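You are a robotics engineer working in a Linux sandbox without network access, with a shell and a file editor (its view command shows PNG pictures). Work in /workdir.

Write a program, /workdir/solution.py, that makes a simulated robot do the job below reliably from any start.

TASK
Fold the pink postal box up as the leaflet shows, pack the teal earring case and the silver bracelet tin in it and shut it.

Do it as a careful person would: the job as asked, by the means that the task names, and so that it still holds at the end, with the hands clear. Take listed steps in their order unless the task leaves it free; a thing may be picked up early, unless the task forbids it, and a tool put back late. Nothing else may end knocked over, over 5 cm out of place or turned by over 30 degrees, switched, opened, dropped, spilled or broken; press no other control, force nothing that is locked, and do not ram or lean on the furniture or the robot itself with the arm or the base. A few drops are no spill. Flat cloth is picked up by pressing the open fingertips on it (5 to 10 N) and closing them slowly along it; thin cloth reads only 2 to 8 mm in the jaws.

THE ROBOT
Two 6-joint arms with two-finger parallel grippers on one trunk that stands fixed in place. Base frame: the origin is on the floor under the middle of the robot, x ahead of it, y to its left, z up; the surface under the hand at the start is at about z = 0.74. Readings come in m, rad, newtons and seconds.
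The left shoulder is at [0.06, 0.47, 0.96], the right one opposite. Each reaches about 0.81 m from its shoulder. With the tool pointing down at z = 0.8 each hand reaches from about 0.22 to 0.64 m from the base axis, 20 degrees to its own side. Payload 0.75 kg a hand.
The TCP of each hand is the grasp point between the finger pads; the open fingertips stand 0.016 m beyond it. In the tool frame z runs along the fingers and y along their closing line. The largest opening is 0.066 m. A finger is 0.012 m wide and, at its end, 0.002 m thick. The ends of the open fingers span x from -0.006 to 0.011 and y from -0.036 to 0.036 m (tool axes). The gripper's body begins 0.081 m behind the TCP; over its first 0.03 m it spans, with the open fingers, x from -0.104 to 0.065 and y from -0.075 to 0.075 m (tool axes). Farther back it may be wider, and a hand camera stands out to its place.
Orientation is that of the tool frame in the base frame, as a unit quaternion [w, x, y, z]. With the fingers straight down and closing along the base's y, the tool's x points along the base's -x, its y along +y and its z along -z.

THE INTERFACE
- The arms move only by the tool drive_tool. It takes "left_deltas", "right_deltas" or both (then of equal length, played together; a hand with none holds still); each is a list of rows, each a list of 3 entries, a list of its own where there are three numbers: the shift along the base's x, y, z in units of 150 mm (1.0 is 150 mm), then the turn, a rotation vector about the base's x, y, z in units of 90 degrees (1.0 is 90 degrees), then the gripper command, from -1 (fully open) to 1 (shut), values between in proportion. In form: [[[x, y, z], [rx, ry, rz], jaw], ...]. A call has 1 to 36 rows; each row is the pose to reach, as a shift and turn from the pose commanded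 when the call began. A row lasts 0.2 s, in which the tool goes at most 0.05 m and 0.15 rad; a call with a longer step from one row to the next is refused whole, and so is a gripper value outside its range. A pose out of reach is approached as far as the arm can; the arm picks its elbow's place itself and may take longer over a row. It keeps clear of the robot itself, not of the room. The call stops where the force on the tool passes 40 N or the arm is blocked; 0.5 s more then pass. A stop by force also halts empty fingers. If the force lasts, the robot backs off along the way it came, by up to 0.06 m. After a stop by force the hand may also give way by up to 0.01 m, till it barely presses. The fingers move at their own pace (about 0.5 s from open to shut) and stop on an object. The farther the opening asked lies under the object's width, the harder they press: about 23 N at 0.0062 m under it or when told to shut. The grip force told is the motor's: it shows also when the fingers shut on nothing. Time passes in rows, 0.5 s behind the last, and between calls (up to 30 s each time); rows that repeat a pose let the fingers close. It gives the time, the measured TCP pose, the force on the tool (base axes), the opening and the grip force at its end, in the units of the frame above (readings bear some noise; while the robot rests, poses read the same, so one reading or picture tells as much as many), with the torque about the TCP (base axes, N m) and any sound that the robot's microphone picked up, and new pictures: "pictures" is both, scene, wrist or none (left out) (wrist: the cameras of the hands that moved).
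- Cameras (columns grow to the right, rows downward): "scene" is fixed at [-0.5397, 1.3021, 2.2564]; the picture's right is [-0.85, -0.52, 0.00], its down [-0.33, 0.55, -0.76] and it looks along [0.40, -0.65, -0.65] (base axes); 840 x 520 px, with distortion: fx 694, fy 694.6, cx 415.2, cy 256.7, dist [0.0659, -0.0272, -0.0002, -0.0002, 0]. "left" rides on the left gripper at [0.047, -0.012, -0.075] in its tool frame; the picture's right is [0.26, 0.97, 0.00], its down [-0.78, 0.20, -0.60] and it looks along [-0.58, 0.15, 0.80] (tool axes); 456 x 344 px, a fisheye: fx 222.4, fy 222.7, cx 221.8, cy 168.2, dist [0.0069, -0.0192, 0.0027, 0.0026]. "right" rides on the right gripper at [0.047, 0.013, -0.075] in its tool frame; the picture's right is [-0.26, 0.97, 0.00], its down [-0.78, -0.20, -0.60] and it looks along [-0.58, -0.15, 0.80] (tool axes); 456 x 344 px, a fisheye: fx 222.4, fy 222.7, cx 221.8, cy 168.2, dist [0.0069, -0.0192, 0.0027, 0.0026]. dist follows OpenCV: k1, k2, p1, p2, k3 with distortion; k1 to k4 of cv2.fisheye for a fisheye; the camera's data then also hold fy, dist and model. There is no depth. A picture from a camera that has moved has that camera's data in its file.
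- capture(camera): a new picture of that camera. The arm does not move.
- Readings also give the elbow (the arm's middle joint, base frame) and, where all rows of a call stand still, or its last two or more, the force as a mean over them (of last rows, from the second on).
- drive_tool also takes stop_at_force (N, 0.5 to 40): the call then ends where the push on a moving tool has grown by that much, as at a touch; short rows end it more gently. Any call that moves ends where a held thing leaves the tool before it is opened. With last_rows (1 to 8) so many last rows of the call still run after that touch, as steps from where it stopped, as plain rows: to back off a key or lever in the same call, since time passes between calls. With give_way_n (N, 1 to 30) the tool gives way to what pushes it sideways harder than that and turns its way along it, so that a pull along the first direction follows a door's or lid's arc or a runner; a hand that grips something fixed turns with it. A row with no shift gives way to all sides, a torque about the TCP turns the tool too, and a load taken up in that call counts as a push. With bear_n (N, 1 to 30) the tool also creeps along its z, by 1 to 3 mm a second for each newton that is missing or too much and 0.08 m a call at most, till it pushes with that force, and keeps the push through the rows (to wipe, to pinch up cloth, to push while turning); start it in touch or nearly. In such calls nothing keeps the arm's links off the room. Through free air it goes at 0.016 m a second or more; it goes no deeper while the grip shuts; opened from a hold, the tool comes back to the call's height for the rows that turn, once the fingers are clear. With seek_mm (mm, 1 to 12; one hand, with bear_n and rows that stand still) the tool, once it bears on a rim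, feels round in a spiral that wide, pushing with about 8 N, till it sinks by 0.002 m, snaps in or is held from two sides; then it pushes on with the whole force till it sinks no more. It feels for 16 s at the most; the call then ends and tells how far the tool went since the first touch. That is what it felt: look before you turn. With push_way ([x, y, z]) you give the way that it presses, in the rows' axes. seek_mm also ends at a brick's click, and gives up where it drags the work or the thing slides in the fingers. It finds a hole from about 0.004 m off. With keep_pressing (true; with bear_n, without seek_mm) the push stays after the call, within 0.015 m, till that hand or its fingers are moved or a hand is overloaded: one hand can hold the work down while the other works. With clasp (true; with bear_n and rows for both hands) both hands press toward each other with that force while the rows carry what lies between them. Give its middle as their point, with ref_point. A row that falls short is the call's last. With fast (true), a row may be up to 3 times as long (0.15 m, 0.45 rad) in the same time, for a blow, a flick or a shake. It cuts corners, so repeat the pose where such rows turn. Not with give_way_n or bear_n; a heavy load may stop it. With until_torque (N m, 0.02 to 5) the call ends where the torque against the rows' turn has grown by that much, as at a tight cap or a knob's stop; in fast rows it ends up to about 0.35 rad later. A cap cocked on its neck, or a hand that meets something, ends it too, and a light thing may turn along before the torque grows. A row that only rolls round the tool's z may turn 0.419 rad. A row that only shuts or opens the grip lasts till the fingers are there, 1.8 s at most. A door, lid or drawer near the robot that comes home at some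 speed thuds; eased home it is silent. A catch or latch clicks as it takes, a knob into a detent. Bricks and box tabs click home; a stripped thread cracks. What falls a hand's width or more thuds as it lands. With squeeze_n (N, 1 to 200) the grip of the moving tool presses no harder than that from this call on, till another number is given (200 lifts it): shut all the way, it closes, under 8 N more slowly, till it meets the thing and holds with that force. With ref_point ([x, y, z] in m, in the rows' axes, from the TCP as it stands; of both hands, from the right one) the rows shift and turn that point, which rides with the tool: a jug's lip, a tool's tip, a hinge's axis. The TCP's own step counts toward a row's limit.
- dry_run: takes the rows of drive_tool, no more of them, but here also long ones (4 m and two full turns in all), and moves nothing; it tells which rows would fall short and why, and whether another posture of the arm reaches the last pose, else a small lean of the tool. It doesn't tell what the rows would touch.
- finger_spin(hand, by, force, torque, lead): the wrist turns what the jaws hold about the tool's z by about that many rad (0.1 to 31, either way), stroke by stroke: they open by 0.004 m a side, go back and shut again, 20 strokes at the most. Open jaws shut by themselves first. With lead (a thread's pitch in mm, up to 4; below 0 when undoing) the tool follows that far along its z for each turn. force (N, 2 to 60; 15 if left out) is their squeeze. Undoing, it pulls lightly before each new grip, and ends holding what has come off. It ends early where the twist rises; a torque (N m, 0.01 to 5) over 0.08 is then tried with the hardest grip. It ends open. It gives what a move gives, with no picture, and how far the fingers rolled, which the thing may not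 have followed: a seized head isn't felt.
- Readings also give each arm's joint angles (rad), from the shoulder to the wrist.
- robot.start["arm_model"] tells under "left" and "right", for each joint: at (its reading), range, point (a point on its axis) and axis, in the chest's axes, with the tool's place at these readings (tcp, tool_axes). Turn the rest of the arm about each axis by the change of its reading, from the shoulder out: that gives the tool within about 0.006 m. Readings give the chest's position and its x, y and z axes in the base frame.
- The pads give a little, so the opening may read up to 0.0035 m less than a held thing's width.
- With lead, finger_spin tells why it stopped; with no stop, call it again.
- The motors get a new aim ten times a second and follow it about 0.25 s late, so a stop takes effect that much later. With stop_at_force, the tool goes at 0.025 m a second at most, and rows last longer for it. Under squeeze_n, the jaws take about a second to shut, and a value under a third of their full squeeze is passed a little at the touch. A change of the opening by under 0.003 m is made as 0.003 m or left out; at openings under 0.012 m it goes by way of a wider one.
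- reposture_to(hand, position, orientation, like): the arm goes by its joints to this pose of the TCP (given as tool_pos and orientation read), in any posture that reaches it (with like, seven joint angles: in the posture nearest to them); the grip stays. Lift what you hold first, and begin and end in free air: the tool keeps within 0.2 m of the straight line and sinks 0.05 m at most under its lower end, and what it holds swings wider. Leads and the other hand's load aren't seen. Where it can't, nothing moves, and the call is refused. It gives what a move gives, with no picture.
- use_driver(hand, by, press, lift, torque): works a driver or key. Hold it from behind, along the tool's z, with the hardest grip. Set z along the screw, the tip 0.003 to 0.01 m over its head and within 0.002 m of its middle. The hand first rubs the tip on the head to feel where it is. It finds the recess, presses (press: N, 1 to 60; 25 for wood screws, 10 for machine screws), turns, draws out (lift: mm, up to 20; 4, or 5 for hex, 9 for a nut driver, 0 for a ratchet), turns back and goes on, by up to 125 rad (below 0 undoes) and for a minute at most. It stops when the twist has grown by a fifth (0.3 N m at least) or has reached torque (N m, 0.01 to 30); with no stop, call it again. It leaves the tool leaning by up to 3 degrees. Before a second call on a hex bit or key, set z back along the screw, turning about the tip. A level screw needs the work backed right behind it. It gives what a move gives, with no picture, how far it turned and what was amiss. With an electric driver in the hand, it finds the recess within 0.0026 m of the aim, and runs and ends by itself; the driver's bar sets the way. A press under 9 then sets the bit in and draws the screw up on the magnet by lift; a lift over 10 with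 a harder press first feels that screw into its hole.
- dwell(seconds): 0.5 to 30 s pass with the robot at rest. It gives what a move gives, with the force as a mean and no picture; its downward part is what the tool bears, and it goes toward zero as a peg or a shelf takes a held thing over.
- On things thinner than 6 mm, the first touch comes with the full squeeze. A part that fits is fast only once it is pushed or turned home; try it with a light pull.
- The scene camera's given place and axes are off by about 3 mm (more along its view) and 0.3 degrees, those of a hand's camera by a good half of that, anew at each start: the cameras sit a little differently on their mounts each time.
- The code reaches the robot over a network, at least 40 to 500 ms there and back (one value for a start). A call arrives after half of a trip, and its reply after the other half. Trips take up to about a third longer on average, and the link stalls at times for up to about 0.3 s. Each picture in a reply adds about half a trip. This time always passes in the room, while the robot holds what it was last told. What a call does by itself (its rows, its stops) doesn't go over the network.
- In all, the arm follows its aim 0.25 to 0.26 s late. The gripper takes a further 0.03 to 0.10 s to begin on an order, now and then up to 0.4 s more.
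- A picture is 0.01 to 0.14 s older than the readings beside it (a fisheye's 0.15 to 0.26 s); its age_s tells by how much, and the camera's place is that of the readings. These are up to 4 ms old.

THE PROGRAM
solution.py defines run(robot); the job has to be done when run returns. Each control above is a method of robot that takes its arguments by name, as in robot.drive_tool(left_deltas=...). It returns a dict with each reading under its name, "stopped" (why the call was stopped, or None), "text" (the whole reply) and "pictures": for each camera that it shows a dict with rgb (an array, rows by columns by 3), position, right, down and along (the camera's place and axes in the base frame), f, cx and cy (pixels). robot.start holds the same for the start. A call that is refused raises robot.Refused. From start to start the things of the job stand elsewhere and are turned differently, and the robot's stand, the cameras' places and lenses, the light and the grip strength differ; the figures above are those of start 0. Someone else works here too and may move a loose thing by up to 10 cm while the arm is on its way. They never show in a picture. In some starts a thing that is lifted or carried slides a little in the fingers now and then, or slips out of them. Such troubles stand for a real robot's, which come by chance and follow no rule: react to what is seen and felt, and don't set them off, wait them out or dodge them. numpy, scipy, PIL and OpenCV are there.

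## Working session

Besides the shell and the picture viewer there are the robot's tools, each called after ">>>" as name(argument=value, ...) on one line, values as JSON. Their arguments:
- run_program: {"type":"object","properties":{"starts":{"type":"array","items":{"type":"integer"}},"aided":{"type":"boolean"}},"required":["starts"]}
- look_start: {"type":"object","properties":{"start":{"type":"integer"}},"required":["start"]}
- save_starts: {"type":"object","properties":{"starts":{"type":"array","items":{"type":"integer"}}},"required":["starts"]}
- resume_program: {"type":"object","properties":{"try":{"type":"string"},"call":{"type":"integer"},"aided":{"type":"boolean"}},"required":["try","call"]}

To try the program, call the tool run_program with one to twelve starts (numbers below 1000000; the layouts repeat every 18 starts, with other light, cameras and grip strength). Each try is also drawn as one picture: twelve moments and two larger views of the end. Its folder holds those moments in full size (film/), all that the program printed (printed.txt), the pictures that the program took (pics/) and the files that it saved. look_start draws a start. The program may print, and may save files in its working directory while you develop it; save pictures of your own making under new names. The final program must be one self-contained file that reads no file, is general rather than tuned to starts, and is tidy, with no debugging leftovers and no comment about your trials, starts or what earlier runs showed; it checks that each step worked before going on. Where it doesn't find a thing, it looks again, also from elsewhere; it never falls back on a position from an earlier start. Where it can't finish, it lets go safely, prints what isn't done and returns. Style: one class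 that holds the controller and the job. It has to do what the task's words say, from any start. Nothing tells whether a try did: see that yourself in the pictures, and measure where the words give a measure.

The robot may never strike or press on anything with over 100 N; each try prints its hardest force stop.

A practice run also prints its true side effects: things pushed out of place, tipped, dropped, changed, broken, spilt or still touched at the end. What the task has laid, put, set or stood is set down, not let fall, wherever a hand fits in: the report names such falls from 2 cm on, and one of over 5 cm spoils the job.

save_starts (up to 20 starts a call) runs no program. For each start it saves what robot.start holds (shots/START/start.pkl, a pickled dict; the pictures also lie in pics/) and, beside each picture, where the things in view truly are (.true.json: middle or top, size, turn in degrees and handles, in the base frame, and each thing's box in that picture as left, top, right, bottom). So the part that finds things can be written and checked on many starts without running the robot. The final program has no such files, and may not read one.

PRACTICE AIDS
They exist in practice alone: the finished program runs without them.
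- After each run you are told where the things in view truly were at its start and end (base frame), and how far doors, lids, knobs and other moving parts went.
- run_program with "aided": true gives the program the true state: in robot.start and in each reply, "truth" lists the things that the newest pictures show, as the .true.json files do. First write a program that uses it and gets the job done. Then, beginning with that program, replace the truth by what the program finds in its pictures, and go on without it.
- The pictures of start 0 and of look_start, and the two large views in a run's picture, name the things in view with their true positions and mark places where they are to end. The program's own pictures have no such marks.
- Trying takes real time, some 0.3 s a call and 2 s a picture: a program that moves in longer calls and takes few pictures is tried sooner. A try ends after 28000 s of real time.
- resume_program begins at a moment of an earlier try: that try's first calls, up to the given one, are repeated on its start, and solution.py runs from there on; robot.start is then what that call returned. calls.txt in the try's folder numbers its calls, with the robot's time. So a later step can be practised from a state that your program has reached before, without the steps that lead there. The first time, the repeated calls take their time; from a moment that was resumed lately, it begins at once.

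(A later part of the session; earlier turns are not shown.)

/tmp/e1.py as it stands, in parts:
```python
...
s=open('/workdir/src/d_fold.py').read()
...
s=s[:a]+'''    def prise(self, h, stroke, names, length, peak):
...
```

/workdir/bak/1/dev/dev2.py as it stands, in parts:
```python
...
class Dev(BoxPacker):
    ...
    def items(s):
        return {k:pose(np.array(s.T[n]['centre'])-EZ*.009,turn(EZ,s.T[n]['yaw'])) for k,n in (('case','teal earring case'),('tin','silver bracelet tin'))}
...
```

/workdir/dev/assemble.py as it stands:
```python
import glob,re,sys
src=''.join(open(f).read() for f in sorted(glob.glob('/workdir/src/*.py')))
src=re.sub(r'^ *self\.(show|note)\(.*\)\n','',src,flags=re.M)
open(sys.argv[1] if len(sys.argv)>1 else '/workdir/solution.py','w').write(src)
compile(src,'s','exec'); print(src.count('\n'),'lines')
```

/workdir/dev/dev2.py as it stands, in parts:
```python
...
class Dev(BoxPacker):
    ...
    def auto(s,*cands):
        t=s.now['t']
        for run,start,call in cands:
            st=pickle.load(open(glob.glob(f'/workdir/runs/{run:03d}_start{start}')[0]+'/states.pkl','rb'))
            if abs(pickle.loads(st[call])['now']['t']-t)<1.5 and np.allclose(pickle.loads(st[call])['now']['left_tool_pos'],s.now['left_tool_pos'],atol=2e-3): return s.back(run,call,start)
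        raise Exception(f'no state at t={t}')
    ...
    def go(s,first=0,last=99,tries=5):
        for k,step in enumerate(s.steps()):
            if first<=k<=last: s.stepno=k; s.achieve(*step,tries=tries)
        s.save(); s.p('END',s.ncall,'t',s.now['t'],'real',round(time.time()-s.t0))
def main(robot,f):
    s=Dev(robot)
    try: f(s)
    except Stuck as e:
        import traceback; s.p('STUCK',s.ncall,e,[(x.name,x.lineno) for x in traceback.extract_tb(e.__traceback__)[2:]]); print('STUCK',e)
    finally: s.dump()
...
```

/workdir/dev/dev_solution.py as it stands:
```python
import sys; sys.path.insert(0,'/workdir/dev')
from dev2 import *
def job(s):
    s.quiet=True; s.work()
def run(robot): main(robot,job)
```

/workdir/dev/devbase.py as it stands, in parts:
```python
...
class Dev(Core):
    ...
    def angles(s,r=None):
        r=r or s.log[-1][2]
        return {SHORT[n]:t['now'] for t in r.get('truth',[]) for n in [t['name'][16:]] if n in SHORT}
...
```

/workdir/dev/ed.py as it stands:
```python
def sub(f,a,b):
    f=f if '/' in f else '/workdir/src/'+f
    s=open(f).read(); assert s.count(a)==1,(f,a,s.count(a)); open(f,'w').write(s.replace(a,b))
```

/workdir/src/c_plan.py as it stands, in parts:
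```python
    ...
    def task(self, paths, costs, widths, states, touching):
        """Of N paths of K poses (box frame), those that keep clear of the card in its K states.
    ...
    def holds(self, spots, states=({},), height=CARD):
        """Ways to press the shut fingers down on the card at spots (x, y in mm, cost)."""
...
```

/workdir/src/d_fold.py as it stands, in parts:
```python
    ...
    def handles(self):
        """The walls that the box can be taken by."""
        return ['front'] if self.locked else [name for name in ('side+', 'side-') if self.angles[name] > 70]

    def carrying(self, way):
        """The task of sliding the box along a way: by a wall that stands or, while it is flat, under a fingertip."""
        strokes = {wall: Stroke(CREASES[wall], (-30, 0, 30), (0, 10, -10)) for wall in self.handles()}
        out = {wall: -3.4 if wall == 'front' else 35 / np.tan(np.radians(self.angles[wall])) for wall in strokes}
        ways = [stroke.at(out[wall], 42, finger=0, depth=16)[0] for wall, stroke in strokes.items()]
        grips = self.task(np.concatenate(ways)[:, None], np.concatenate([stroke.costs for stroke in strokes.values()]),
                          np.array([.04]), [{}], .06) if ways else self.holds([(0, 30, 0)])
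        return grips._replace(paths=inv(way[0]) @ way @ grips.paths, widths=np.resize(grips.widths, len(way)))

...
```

```bash
cd /workdir && cat > /tmp/x.py <<'EOF'
from ed import sub
sub('d_fold.py',"""        return ['front'] if self.locked else [name for name in ('side+', 'side-') if self.angles[name] > 70]
""","""        return [name for name in ('side+', 'side-') if self.angles[name] > 70] + ['front'] * bool(self.locked)
""")
sub('d_fold.py','''        """The task of sliding the box along a way: by a wall that stands or, while it is flat, under a fingertip."""
''','''        """The task of sliding the box along a way: by a wall that stands or, while it is flat, under a fingertip.
        The front wall is the last choice, since each pinch works its tabs up a little."""
''')
sub('d_fold.py',"""        grips = self.task(np.concatenate(ways)[:, None], np.concatenate([stroke.costs for stroke in strokes.values()]),
                          np.array([.04]), [{}], .06) if ways else self.holds([(0, 30, 0)])
""","""        costs = [stroke.costs + 3 * (wall == 'front') for wall, stroke in strokes.items()]
        grips = self.task(np.concatenate(ways)[:, None], np.concatenate(costs), np.array([.04]), [{}], .06) \\
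            if ways else self.holds([(0, 30, 0)])
""")
EOF
PYTHONPATH=dev python3 /tmp/x.py; grep -n "^==" runs/113_start227/detail.txt | sed -n 8,10p;  grep -n "^==" runs/112_start214/detail.txt | sed -n 8,10p; grep -n "def slide" -A28 src/d_fold.py
```

```text
97:== locking the inner wall #208 t=728 real=518
110:== raising a wing #264 t=884 real=638
125:== raising a wing #309 t=1009 real=724
116:== locking the inner wall #221 t=742 real=500
132:== raising a wing #274 t=881 real=582
146:== raising a wing #318 t=1000 real=663
56:    def slide(self, way):
57-        task = self.carrying(way)
58-        plan = self.choose(self.box, task)
59-        h, path = plan.hand, task.paths[plan.path]
60-        self.note('slide', plan, gap(way[-1], way[0])[[0, 1, 5]])
61-        self.park(OTHER[h])
62-        if self.handles():
63-            self.travel(h, self.box @ raised(path[0], .06), .04, pictures='wrist')
64-            self.look(h)
65-            self.move(h, self.box @ path[0])
66-            self.settle(h, 2 * MM)
67-            self.move(h, self.box @ path[0], .1, 0., rest=4)
68-            path = raised(self.box @ path, .002)
69-            self.follow(h, [(T, 0., np.zeros(3)) for T in path], .07)
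70-            self.box = way[-1]
71-            self.follow(h, [(T, .04, np.zeros(3)) for T in (path[-1], path[-1], raised(path[-1], .07))], .1)
72-        else:
73-            self.hold(h, path[0], 10)
74-            self.follow(h, [(T, 0., -10 * EZ) for T in self.box @ path], .05)
75-            self.box = way[-1]
76-        self.inspect(.012)
77-        if self.handles() and np.linalg.norm(gap(self.box, way[-1]) * np.repeat([1, .15], 3)) > .025:
78-            self.barred.append(way[-1])
79-
80-    def tip(self, h, stroke):
81-        """Where the working fingertip is, in mm out from the stroke's crease and up."""
82-        T = inv(self.box @ stroke.frame) @ self.tool(h)
83-        return (T[:3, 3] - by_tip(np.zeros(3), T[:3, :3], stroke.y)[:3, 3])[::2] / MM
84-
```

```bash
cd /workdir && cat > solution.py <<'EOF'
import sys; sys.path.insert(0,'/workdir/dev')
from dev2 import *
def job(s):
    s.auto((113,227,264),(112,214,274)); s.quiet=True; s.go(8,16)
def run(robot): main(robot,job)
EOF
python3 -c "import solution" && python3 dev/assemble.py /tmp/s.py && python3 dev/unused.py /tmp/s.py; awk 'length>120' /tmp/s.py
```

```text
1918 lines
unused method __init__
unused method __init__
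unused method __init__
unused global run
```

>>> resume_program(try="113_start227", call=264, aided=true)

```text
start 227: the program ran to its end; ended at 1695 s after 251 calls; force stops 0; side effects: none; picture: runs/119_start227/film.png
truly, at the start (base frame, m): pink postal box middle [0.357, 0.196, 0.741], turned -153.0 degrees; teal earring case middle [0.619, -0.093, 0.757], turned -139.0 degrees; pink postal box inside top [0.357, 0.194, 0.743], turned -153.0 degrees; silver bracelet tin middle [0.67, -0.167, 0.757], turned -145.0 degrees; pink postal box front wall middle [0.315, 0.276, 0.741], turned to -0.0 degrees (shut 90.0, open 0.0); pink postal box wall top middle [0.301, 0.305, 0.741], turned to -0.0 degrees (shut 90.0, open 0.0); pink postal box left side middle [0.46, 0.248, 0.741], turned to -0.0 degrees (shut 90.0, open 0.0); pink postal box back wall middle [0.398, 0.115, 0.741], turned to -0.0 degrees (shut 90.0, open 0.0); pink postal box left front ear middle [0.42, 0.326, 0.741], turned to -0.0 degrees (shut 90.0, open 0.0); pink postal box right side middle [0.254, 0.143, 0.741], turned to -0.0 degrees (shut 90.0, open 0.0); pink postal box inner wall middle [0.286, 0.334, 0.741], turned to -0.0 degrees (shut 90.0, open 0.0); pink postal box right front ear middle [0.214, 0.221, 0.741], turned to -0.0 degrees (shut 90.0, open 0.0); pink postal box left back ear middle [0.499, 0.17, 0.741], turned to 0.0 degrees (shut 90.0, open 0.0); pink postal box right back ear middle [0.294, 0.065, 0.741], turned to 0.0 degrees (shut 90.0, open 0.0); pink postal box lid middle [0.437, 0.039, 0.741], turned to -0.0 degrees (shut 90.0, open 0.0); pink postal box left lid wing middle [0.53, 0.083, 0.741], turned to 0.0 degrees (shut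 90.0, open 0.0)
truly, at the end (base frame, m): pink postal box left back ear middle [0.355, 0.022, 0.77], turned to 89.5 degrees (shut 90.0, open 0.0); pink postal box left front ear middle [0.428, -0.068, 0.77], turned to 89.6 degrees (shut 90.0, open 0.0); pink postal box left lid wing middle [0.371, -0.033, 0.775], turned to 96.3 degrees (shut 90.0, open 0.0); pink postal box left side middle [0.369, -0.042, 0.771], turned to 90.1 degrees (shut 90.0, open 0.0); pink postal box wall top middle [0.473, -0.033, 0.8], turned to 89.0 degrees (shut 90.0, open 0.0); pink postal box front wall middle [0.475, -0.035, 0.771], turned to 89.5 degrees (shut 90.0, open 0.0); pink postal box inner wall middle [0.47, -0.03, 0.771], turned to 90.3 degrees (shut 90.0, open 0.0); pink postal box lid middle [0.432, 0.018, 0.796], turned to 95.3 degrees (shut 90.0, open 0.0); pink postal box lid flap middle [0.468, -0.026, 0.768], turned to 84.5 degrees (shut 90.0, open 0.0); pink postal box back wall middle [0.397, 0.061, 0.771], turned to 88.0 degrees (shut 90.0, open 0.0); pink postal box right side middle [0.503, 0.067, 0.771], turned to 89.8 degrees (shut 90.0, open 0.0); grey order pad middle [0.644, -0.13, 0.744], turned -145.0 degrees
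truly, parts that move: pink postal box front wall turns from 90 (shut) to 0 (open) degrees: -0 at the start, -0.2 to 90.4 on the way, 89.5 at the end; pink postal box wall top turns from 90 (shut) to 0 (open) degrees: -0 at the start, -0.6 to 97.5 on the way, 89 at the end; pink postal box left side turns from 90 (shut) to 0 (open) degrees: -0 at the start, -0 to 159.3 on the way, 90.1 at the end; pink postal box back wall turns from 90 (shut) to 0 (open) degrees: -0 at the start, -0.8 to 90.5 on the way, 88 at the end; pink postal box left front ear turns from 90 (shut) to 0 (open) degrees: -0 at the start, -73.1 to 155.1 on the way, 89.6 at the end; pink postal box right side turns from 90 (shut) to 0 (open) degrees: -0 at the start, -0 to 154.2 on the way, 89.8 at the end; pink postal box inner wall turns from 90 (shut) to 0 (open) degrees: -0 at the start, -0.4 to 110.7 on the way, 90.3 at the end; pink postal box right front ear turns from 90 (shut) to 0 (open) degrees: -0 at the start, -55.4 to 154.6 on the way, 89.6 at the end
```

>>> resume_program(try="112_start214", call=274, aided=true)

```text
start 214: the program ran to its end; ended at 1922 s after 324 calls; force stops 0; side effects: none; picture: runs/120_start214/film.png
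truly, at the start (base frame, m): pink postal box middle [0.349, 0.157, 0.741], turned -136.0 degrees; teal earring case middle [0.57, -0.121, 0.757], turned -69.0 degrees; pink postal box inside top [0.35, 0.156, 0.743], turned -136.0 degrees; silver bracelet tin middle [0.657, -0.098, 0.757], turned -75.0 degrees; pink postal box right lid wing middle [0.4, -0.043, 0.741], turned to 0.0 degrees (shut 90.0, open 0.0); pink postal box right back ear middle [0.327, 0.014, 0.741], turned to 0.0 degrees (shut 90.0, open 0.0); pink postal box right side middle [0.266, 0.077, 0.741], turned to -0.0 degrees (shut 90.0, open 0.0); pink postal box right front ear middle [0.205, 0.14, 0.741], turned to -0.0 degrees (shut 90.0, open 0.0); pink postal box lid flap middle [0.528, -0.028, 0.741], turned to -0.0 degrees (shut 90.0, open 0.0); pink postal box front wall middle [0.286, 0.223, 0.741], turned to -0.0 degrees (shut 90.0, open 0.0); pink postal box lid middle [0.472, 0.03, 0.741], turned to -0.0 degrees (shut 90.0, open 0.0); pink postal box wall top middle [0.264, 0.246, 0.741], turned to -0.0 degrees (shut 90.0, open 0.0); grey order pad middle [0.614, -0.109, 0.744], turned -75.0 degrees; pink postal box inner wall middle [0.242, 0.269, 0.741], turned to -0.0 degrees (shut 90.0, open 0.0); pink postal box back wall middle [0.412, 0.092, 0.741], turned to -0.0 degrees (shut 90.0, open 0.0); pink postal box left side middle [0.433, 0.238, 0.741], turned to -0.0 degrees (shut 90.0, open 0.0)
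truly, at the end (base frame, m): pink postal box middle [0.463, -0.012, 0.741], turned 31.0 degrees; pink postal box left back ear middle [0.384, 0.009, 0.771], turned to 89.5 degrees (shut 90.0, open 0.0); pink postal box left lid wing middle [0.392, -0.049, 0.775], turned to 95.1 degrees (shut 90.0, open 0.0); pink postal box left side middle [0.389, -0.057, 0.771], turned to 89.8 degrees (shut 90.0, open 0.0); pink postal box lid middle [0.459, -0.006, 0.796], turned to 95.3 degrees (shut 90.0, open 0.0); pink postal box back wall middle [0.431, 0.042, 0.771], turned to 88.0 degrees (shut 90.0, open 0.0); pink postal box wall top middle [0.493, -0.062, 0.799], turned to 92.8 degrees (shut 90.0, open 0.0); pink postal box front wall middle [0.495, -0.065, 0.771], turned to 89.5 degrees (shut 90.0, open 0.0); pink postal box inner wall middle [0.491, -0.058, 0.771], turned to 86.5 degrees (shut 90.0, open 0.0); pink postal box lid flap middle [0.489, -0.055, 0.768], turned to 84.5 degrees (shut 90.0, open 0.0); pink postal box right side middle [0.537, 0.033, 0.771], turned to 90.1 degrees (shut 90.0, open 0.0); grey order pad middle [0.613, -0.109, 0.744], turned -75.0 degrees
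truly, parts that move: pink postal box right lid wing turns from 90 (shut) to 0 (open) degrees: 0 at the start, 0 to 172 on the way, 98.3 at the end; pink postal box right back ear turns from 90 (shut) to 0 (open) degrees: 0 at the start, -66.6 to 154 on the way, 89.5 at the end; pink postal box right side turns from 90 (shut) to 0 (open) degrees: -0 at the start, -0 to 157.7 on the way, 90.1 at the end; pink postal box right front ear turns from 90 (shut) to 0 (open) degrees: -0 at the start, -65.1 to 154.5 on the way, 89.6 at the end; pink postal box lid flap turns from 90 (shut) to 0 (open) degrees: -0 at the start, -0.1 to 108.7 on the way, 84.5 at the end; pink postal box front wall turns from 90 (shut) to 0 (open) degrees: -0 at the start, -0.3 to 90.5 on the way, 89.5 at the end; pink postal box lid turns from 90 (shut) to 0 (open) degrees: -0 at the start, -0.2 to 95.3 on the way, 95.3 at the end; pink postal box wall top turns from 90 (shut) to 0 (open) degrees: -0 at the start, -0.1 to 97.6 on the way, 92.8 at the end
raising the flap: the box is not where it was
```

```bash
cd /workdir && for r in 119_start227 120_start214; do grep -v "^   >>\|^lack\|^lag\|look #\|locate" runs/$r/detail.txt | cut -c1-130; echo; done; grep -c "^slide" runs/113_start227/detail.txt runs/112_start214/detail.txt;  grep "^slide" runs/112_start214/detail.txt
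```

```text
== raising a wing #264 t=884 real=0
slide #264 left 0.0 by -0.00,-0.00,48
  inspect #275  sh 0.89 n 548 err -4,-1,0,-0.0 
plan left 0.5 at 0.43,0.02,16
  stroke 20,10,15,-1 hold -48,136 z 0.5,0.2,-0.8
edge #286 [-1.9  0.3] 9
reached #292 162 0 2,1,1
reached #293 171 5 -0,0,3
  inspect #299  sh 0.83 n 443 err -5,-1,0,-0.2 w+=95(99)!
== raising a wing #299 t=994 real=62
slide #299 left 0.3 by 0.10,0.15,84
  inspect #310  sh 0.83 n 488 err -1,3,0,-0.2 w+=96(99)
plan right 1.5 at 0.53,0.17,102
  stroke -20,10,-45,-1 hold 20,140 z -0.0,0.2,-1.0
edge #319 [ 0.6 -0.7] 9
reached #325 161 0 1,2,1
reached #326 165 6 -1,-2,2
reached #327 167 8 -2,-3,2
  inspect #333  sh 0.82 n 573 err -1,3,0,-0.4 w-=97(97)
== raising the flap #333 t=1110 real=122
slide #333 left 0.1 by 0.04,-0.09,-12
  inspect #344  sh 0.91 n 553 err -2,4,0,-0.2 
slide #344 left 0.6 by -0.10,-0.12,-48
other #346 0.13 -224.0 [ 0.08  -0.015]
  inspect #355  sh 0.82 n 643 err -5,1,0,-0.1 
plan left 3.0 at 0.47,-0.04,42
  stroke -15,10,-30,1 hold -29,135 z 0.4,0.1,-0.9
edge #367 [-3.   1.2] 9
reached #373 101 0 0,1,-0
reached #374 107 3 1,1,-1
  inspect #380  sh 0.85 n 592 err -6,-0,0,-0.4 flap=61(62)
== raising the back wall #380 t=1296 real=231
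slide #380 right 0.0 by -0.04,0.12,0
other #382 0.29 -89.0 [ 0.075 -0.074]
  inspect #392  sh 0.88 n 628 err -4,1,0,-0.2 
plan left 0.6 at 0.43,0.07,41
  stroke 20,0,-25,1 hold -30,11 z 0.2,0.3,-0.9
  inspect #408  sh 0.92 n 553 err -4,1,0,-0.2 back=32(32) lid=1(0) flap=56(57)
== packing the earring case #408 t=1389 real=275
plan right 1.4 at 0.43,0.07,41
pack #409 right -30 -20 0 1.321089549758805
  inspect #431  sh 0.87 n 620 err -5,2,0,-0.6 
== packing the bracelet tin #431 t=1459 real=299
slide #432 right 0.0 by -0.00,-0.06,0
other #435 0.22 -124.0 [ 0.051 -0.053]
  inspect #444  sh 0.86 n 715 err -4,1,0,-0.2 
plan right 0.2 at 0.43,0.01,41
pack #444 right -30 -20 0 0.08171472490453949
  inspect #466  sh 0.92 n 628 err -4,1,0,-0.2 
== shutting the lid #466 t=1569 real=340
plan left 0.7 at 0.43,0.01,41
shut #466 left [-15.   0. -30.   1.] [ 15.   0. -15.  -1.]
wary #487 back ear- 0.0 87
  inspect #487  sh 0.78 n 275 err -4,2,0,-0.2 back=90(90) lid=55(53) flap=57(57) eB-=87(90)
  inspect #503  sh 0.90 n 264 err -3,0,0,0.1 back=86(87) lid=78(76) flap=99(97) eB-=87(90)
  inspect #515  sh 0.86 n 378 err -4,1,0,-0.4 back=88(88) lid=93(95) flap=86(84)
END 515 t 1693.8 real 397

== raising a wing #274 t=881 real=0
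slide #274 left 0.1 by 0.02,-0.00,60
  inspect #284  sh 0.91 n 415 err 4,-3,0,0.1 top=90(94)! inner=90(86)!
plan left 0.5 at 0.46,0.01,25
  stroke 20,10,15,-1 hold -50,141 z 0.3,0.2,-0.9
edge #296 [-2.4  0.8] 9
reached #302 163 0 -1,2,1
reached #303 171 4 5,-2,-2
  inspect #309  sh 0.82 n 419 err 2,-3,0,-0.2 top=90(94)! inner=90(86)! w+=100(99)
== raising a wing #309 t=985 real=56
slide #309 left 0.3 by 0.10,0.12,72
other #311 0.12 -179.0 [ 0.022 -0.074]
  inspect #320  sh 0.77 n 567 err -1,-5,0,-0.2 top=90(94)! inner=90(86)
plan right 2.5 at 0.56,0.13,99
  stroke -20,3,-45,-1 hold -10,140 z -0.1,0.2,-1.0
edge #330 [-0.4 -0.1] 9
reached #336 163 0 -0,-2,0
reached #337 166 3 -0,-2,2
  inspect #343  sh 0.81 n 495 err -1,-4,0,-0.2 top=90(94)! inner=90(86) w+=102(99) w-=93(96)
== raising the flap #343 t=1097 real=118
slide #343 left 0.0 by 0.04,0.03,36
  inspect #353  sh 0.88 n 556 err -5,-2,0,-0.3 top=90(94)! inner=90(86)
plan right 2.8 at 0.60,0.16,135
  stroke 0,17,30,1 hold 30,136 z -0.3,0.2,-0.9
edge #363 [-1.3  0.1] 9
edge #371 [-4.   0.3] 12
other #374 0.79 97.0 [-0.003  0.025]
RECOVER 374 None []
off #377 right 0 [0.  0.5 1.  1.  1.  1.  1.  1.  1.  1.  2.  2.  2.4 2.  2.  2.  2.  2. ]
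off #378 left 0 [0.  0.5 1.  1.  1.  1.  1.  1.  1.  1.  2.1 2.1 2.1 2.1 2.2 2.1 2.  2. ]
  inspect #385  sh 0.87 n 456 err -5,-2,0,-0.5 top=90(94)! inner=90(86) flap=8(8)
== raising the flap #385 t=1220 real=181
slide #385 left 0.0 by 0.02,-0.06,-12
  inspect #398  sh 0.91 n 183 err -4,-3,0,-0.3 top=90(94)! inner=90(86)
slide #398 left 0.0 by -0.10,-0.00,24
  inspect #411  sh 0.82 n 376 err -5,-3,0,-0.3 top=90(94) inner=90(86)
slide #411 left 0.0 by 0.02,-0.03,-12
  inspect #421  sh 0.79 n 468 err -1,-3,0,-0.3 top=90(94) inner=90(86)
slide #421 left 0.0 by -0.04,-0.03,0
  inspect #433  sh 0.83 n 322 err -5,-3,0,-0.4 top=90(94) inner=90(86)
plan right 4.8 at 0.49,0.08,141
  stroke 15,10,30,-1 hold -0,134 z -0.7,-0.2,-0.7
edge #442 [-1.5 -2.4] 9
reached #448 101 0 1,0,-1
reached #449 102 3 -7,-6,1
reached #450 105 4 -5,-4,0
  inspect #456  sh 0.86 n 604 err -5,-3,0,-0.3 top=90(94) inner=90(86) flap=62(63)
== raising the back wall #456 t=1498 real=350
slide #456 left 0.0 by -0.04,-0.00,-96
  inspect #466  sh 0.85 n 745 err 4,-3,0,-0.1 top=90(93) inner=90(86)
plan left 0.8 at 0.45,0.08,45
  stroke 0,0,-25,1 hold -22,-14 z 0.4,0.1,-0.9
wary #485 back 1.0 31
wary #485 lid 0.0 1
wary #485 wing- 4.0 84
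  inspect #485  sh 0.75 n 618 err 2,-4,0,-0.1 top=90(93) inner=90(86) back=31(32) lid=1(0) flap=57(57) eB-=89(92)
== packing the earring case #485 t=1586 real=401
plan right 1.3 at 0.45,0.08,46
pack #487 right -20 -20 0 0.002464866220481601
wary #509 back 2.0 29
  inspect #509  sh 0.76 n 657 err 2,-3,0,-0.6 top=90(93) inner=90(86) eB-=88(85)
== packing the bracelet tin #509 t=1668 real=433
slide #511 right 0.2 by 0.02,-0.09,-12
  inspect #525  sh 0.79 n 649 err 3,-2,0,-0.4 top=90(93) inner=90(86)
plan right 0.2 at 0.47,-0.01,32
pack #525 right 40 20 0 0.9669069559347878
  inspect #550  sh 0.89 n 501 err 4,-3,0,-0.1 top=90(93) inner=90(86)
== shutting the lid #550 t=1812 real=485
plan left 0.3 at 0.47,-0.01,32
shut #550 left [  0.   0. -20.   1.] [  0.   0. -15.  -1.]
  inspect #570  sh 0.85 n 380 err 4,-2,0,-0.6 top=90(93) inner=90(86) back=90(90) lid=53(53) flap=57(57) eB-=85(90)!
  inspect #586  sh 0.89 n 378 err 4,-1,0,-0.2 top=90(93) inner=90(86) back=87(86) lid=77(78) flap=100(96) eB-=85(89)!
  inspect #598  sh 0.90 n 453 err 3,-0,0,-0.4 top=90(93) inner=90(86) back=85(88) lid=96(95) flap=66(84)! eB-=87(90)
END 598 t 1921.4 real 542

runs/113_start227/detail.txt:10
runs/112_start214/detail.txt:11
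slide #52 left 0.0 by 0.02,-0.00,-84
slide #85 left 0.0 by 0.02,-0.03,-96
slide #139 left 0.0 by 0.06,-0.00,-72
slide #170 left 0.0 by -0.00,-0.06,-48
slide #221 left 0.0 by -0.00,-0.06,36
slide #274 right 0.4 by -0.10,0.12,-60
slide #318 left 0.1 by -0.02,-0.00,-36
slide #355 left 0.0 by 0.08,-0.03,-60
slide #366 left 0.0 by 0.08,-0.03,-36
slide #376 left 0.1 by 0.02,-0.03,0
slide #410 left 1.5 by -0.06,-0.00,-96
```

```bash
cd /workdir && mkdir -p bak/16 && cp src/* bak/16/ && cp dev/dev_solution.py solution.py && python3 -c "import solution"; cat s.sh
```

```text
#!/bin/bash
for d in runs/$(printf %03d $1)_start*; do f=$d/detail.txt; echo "${d##*start}: $(grep '^==' $f | awk '{printf "%s ", substr($2,1,2) substr($4,1,2)}' | tr ' ' '\n' | uniq -c | awk '{printf "%s%s ",$2,$1}')| plans $(grep '^plan' $f | awk '$3>3{printf "%s ", $3}')| slides $(grep -c '^slide' $f) | $(grep END $f)"; done
```

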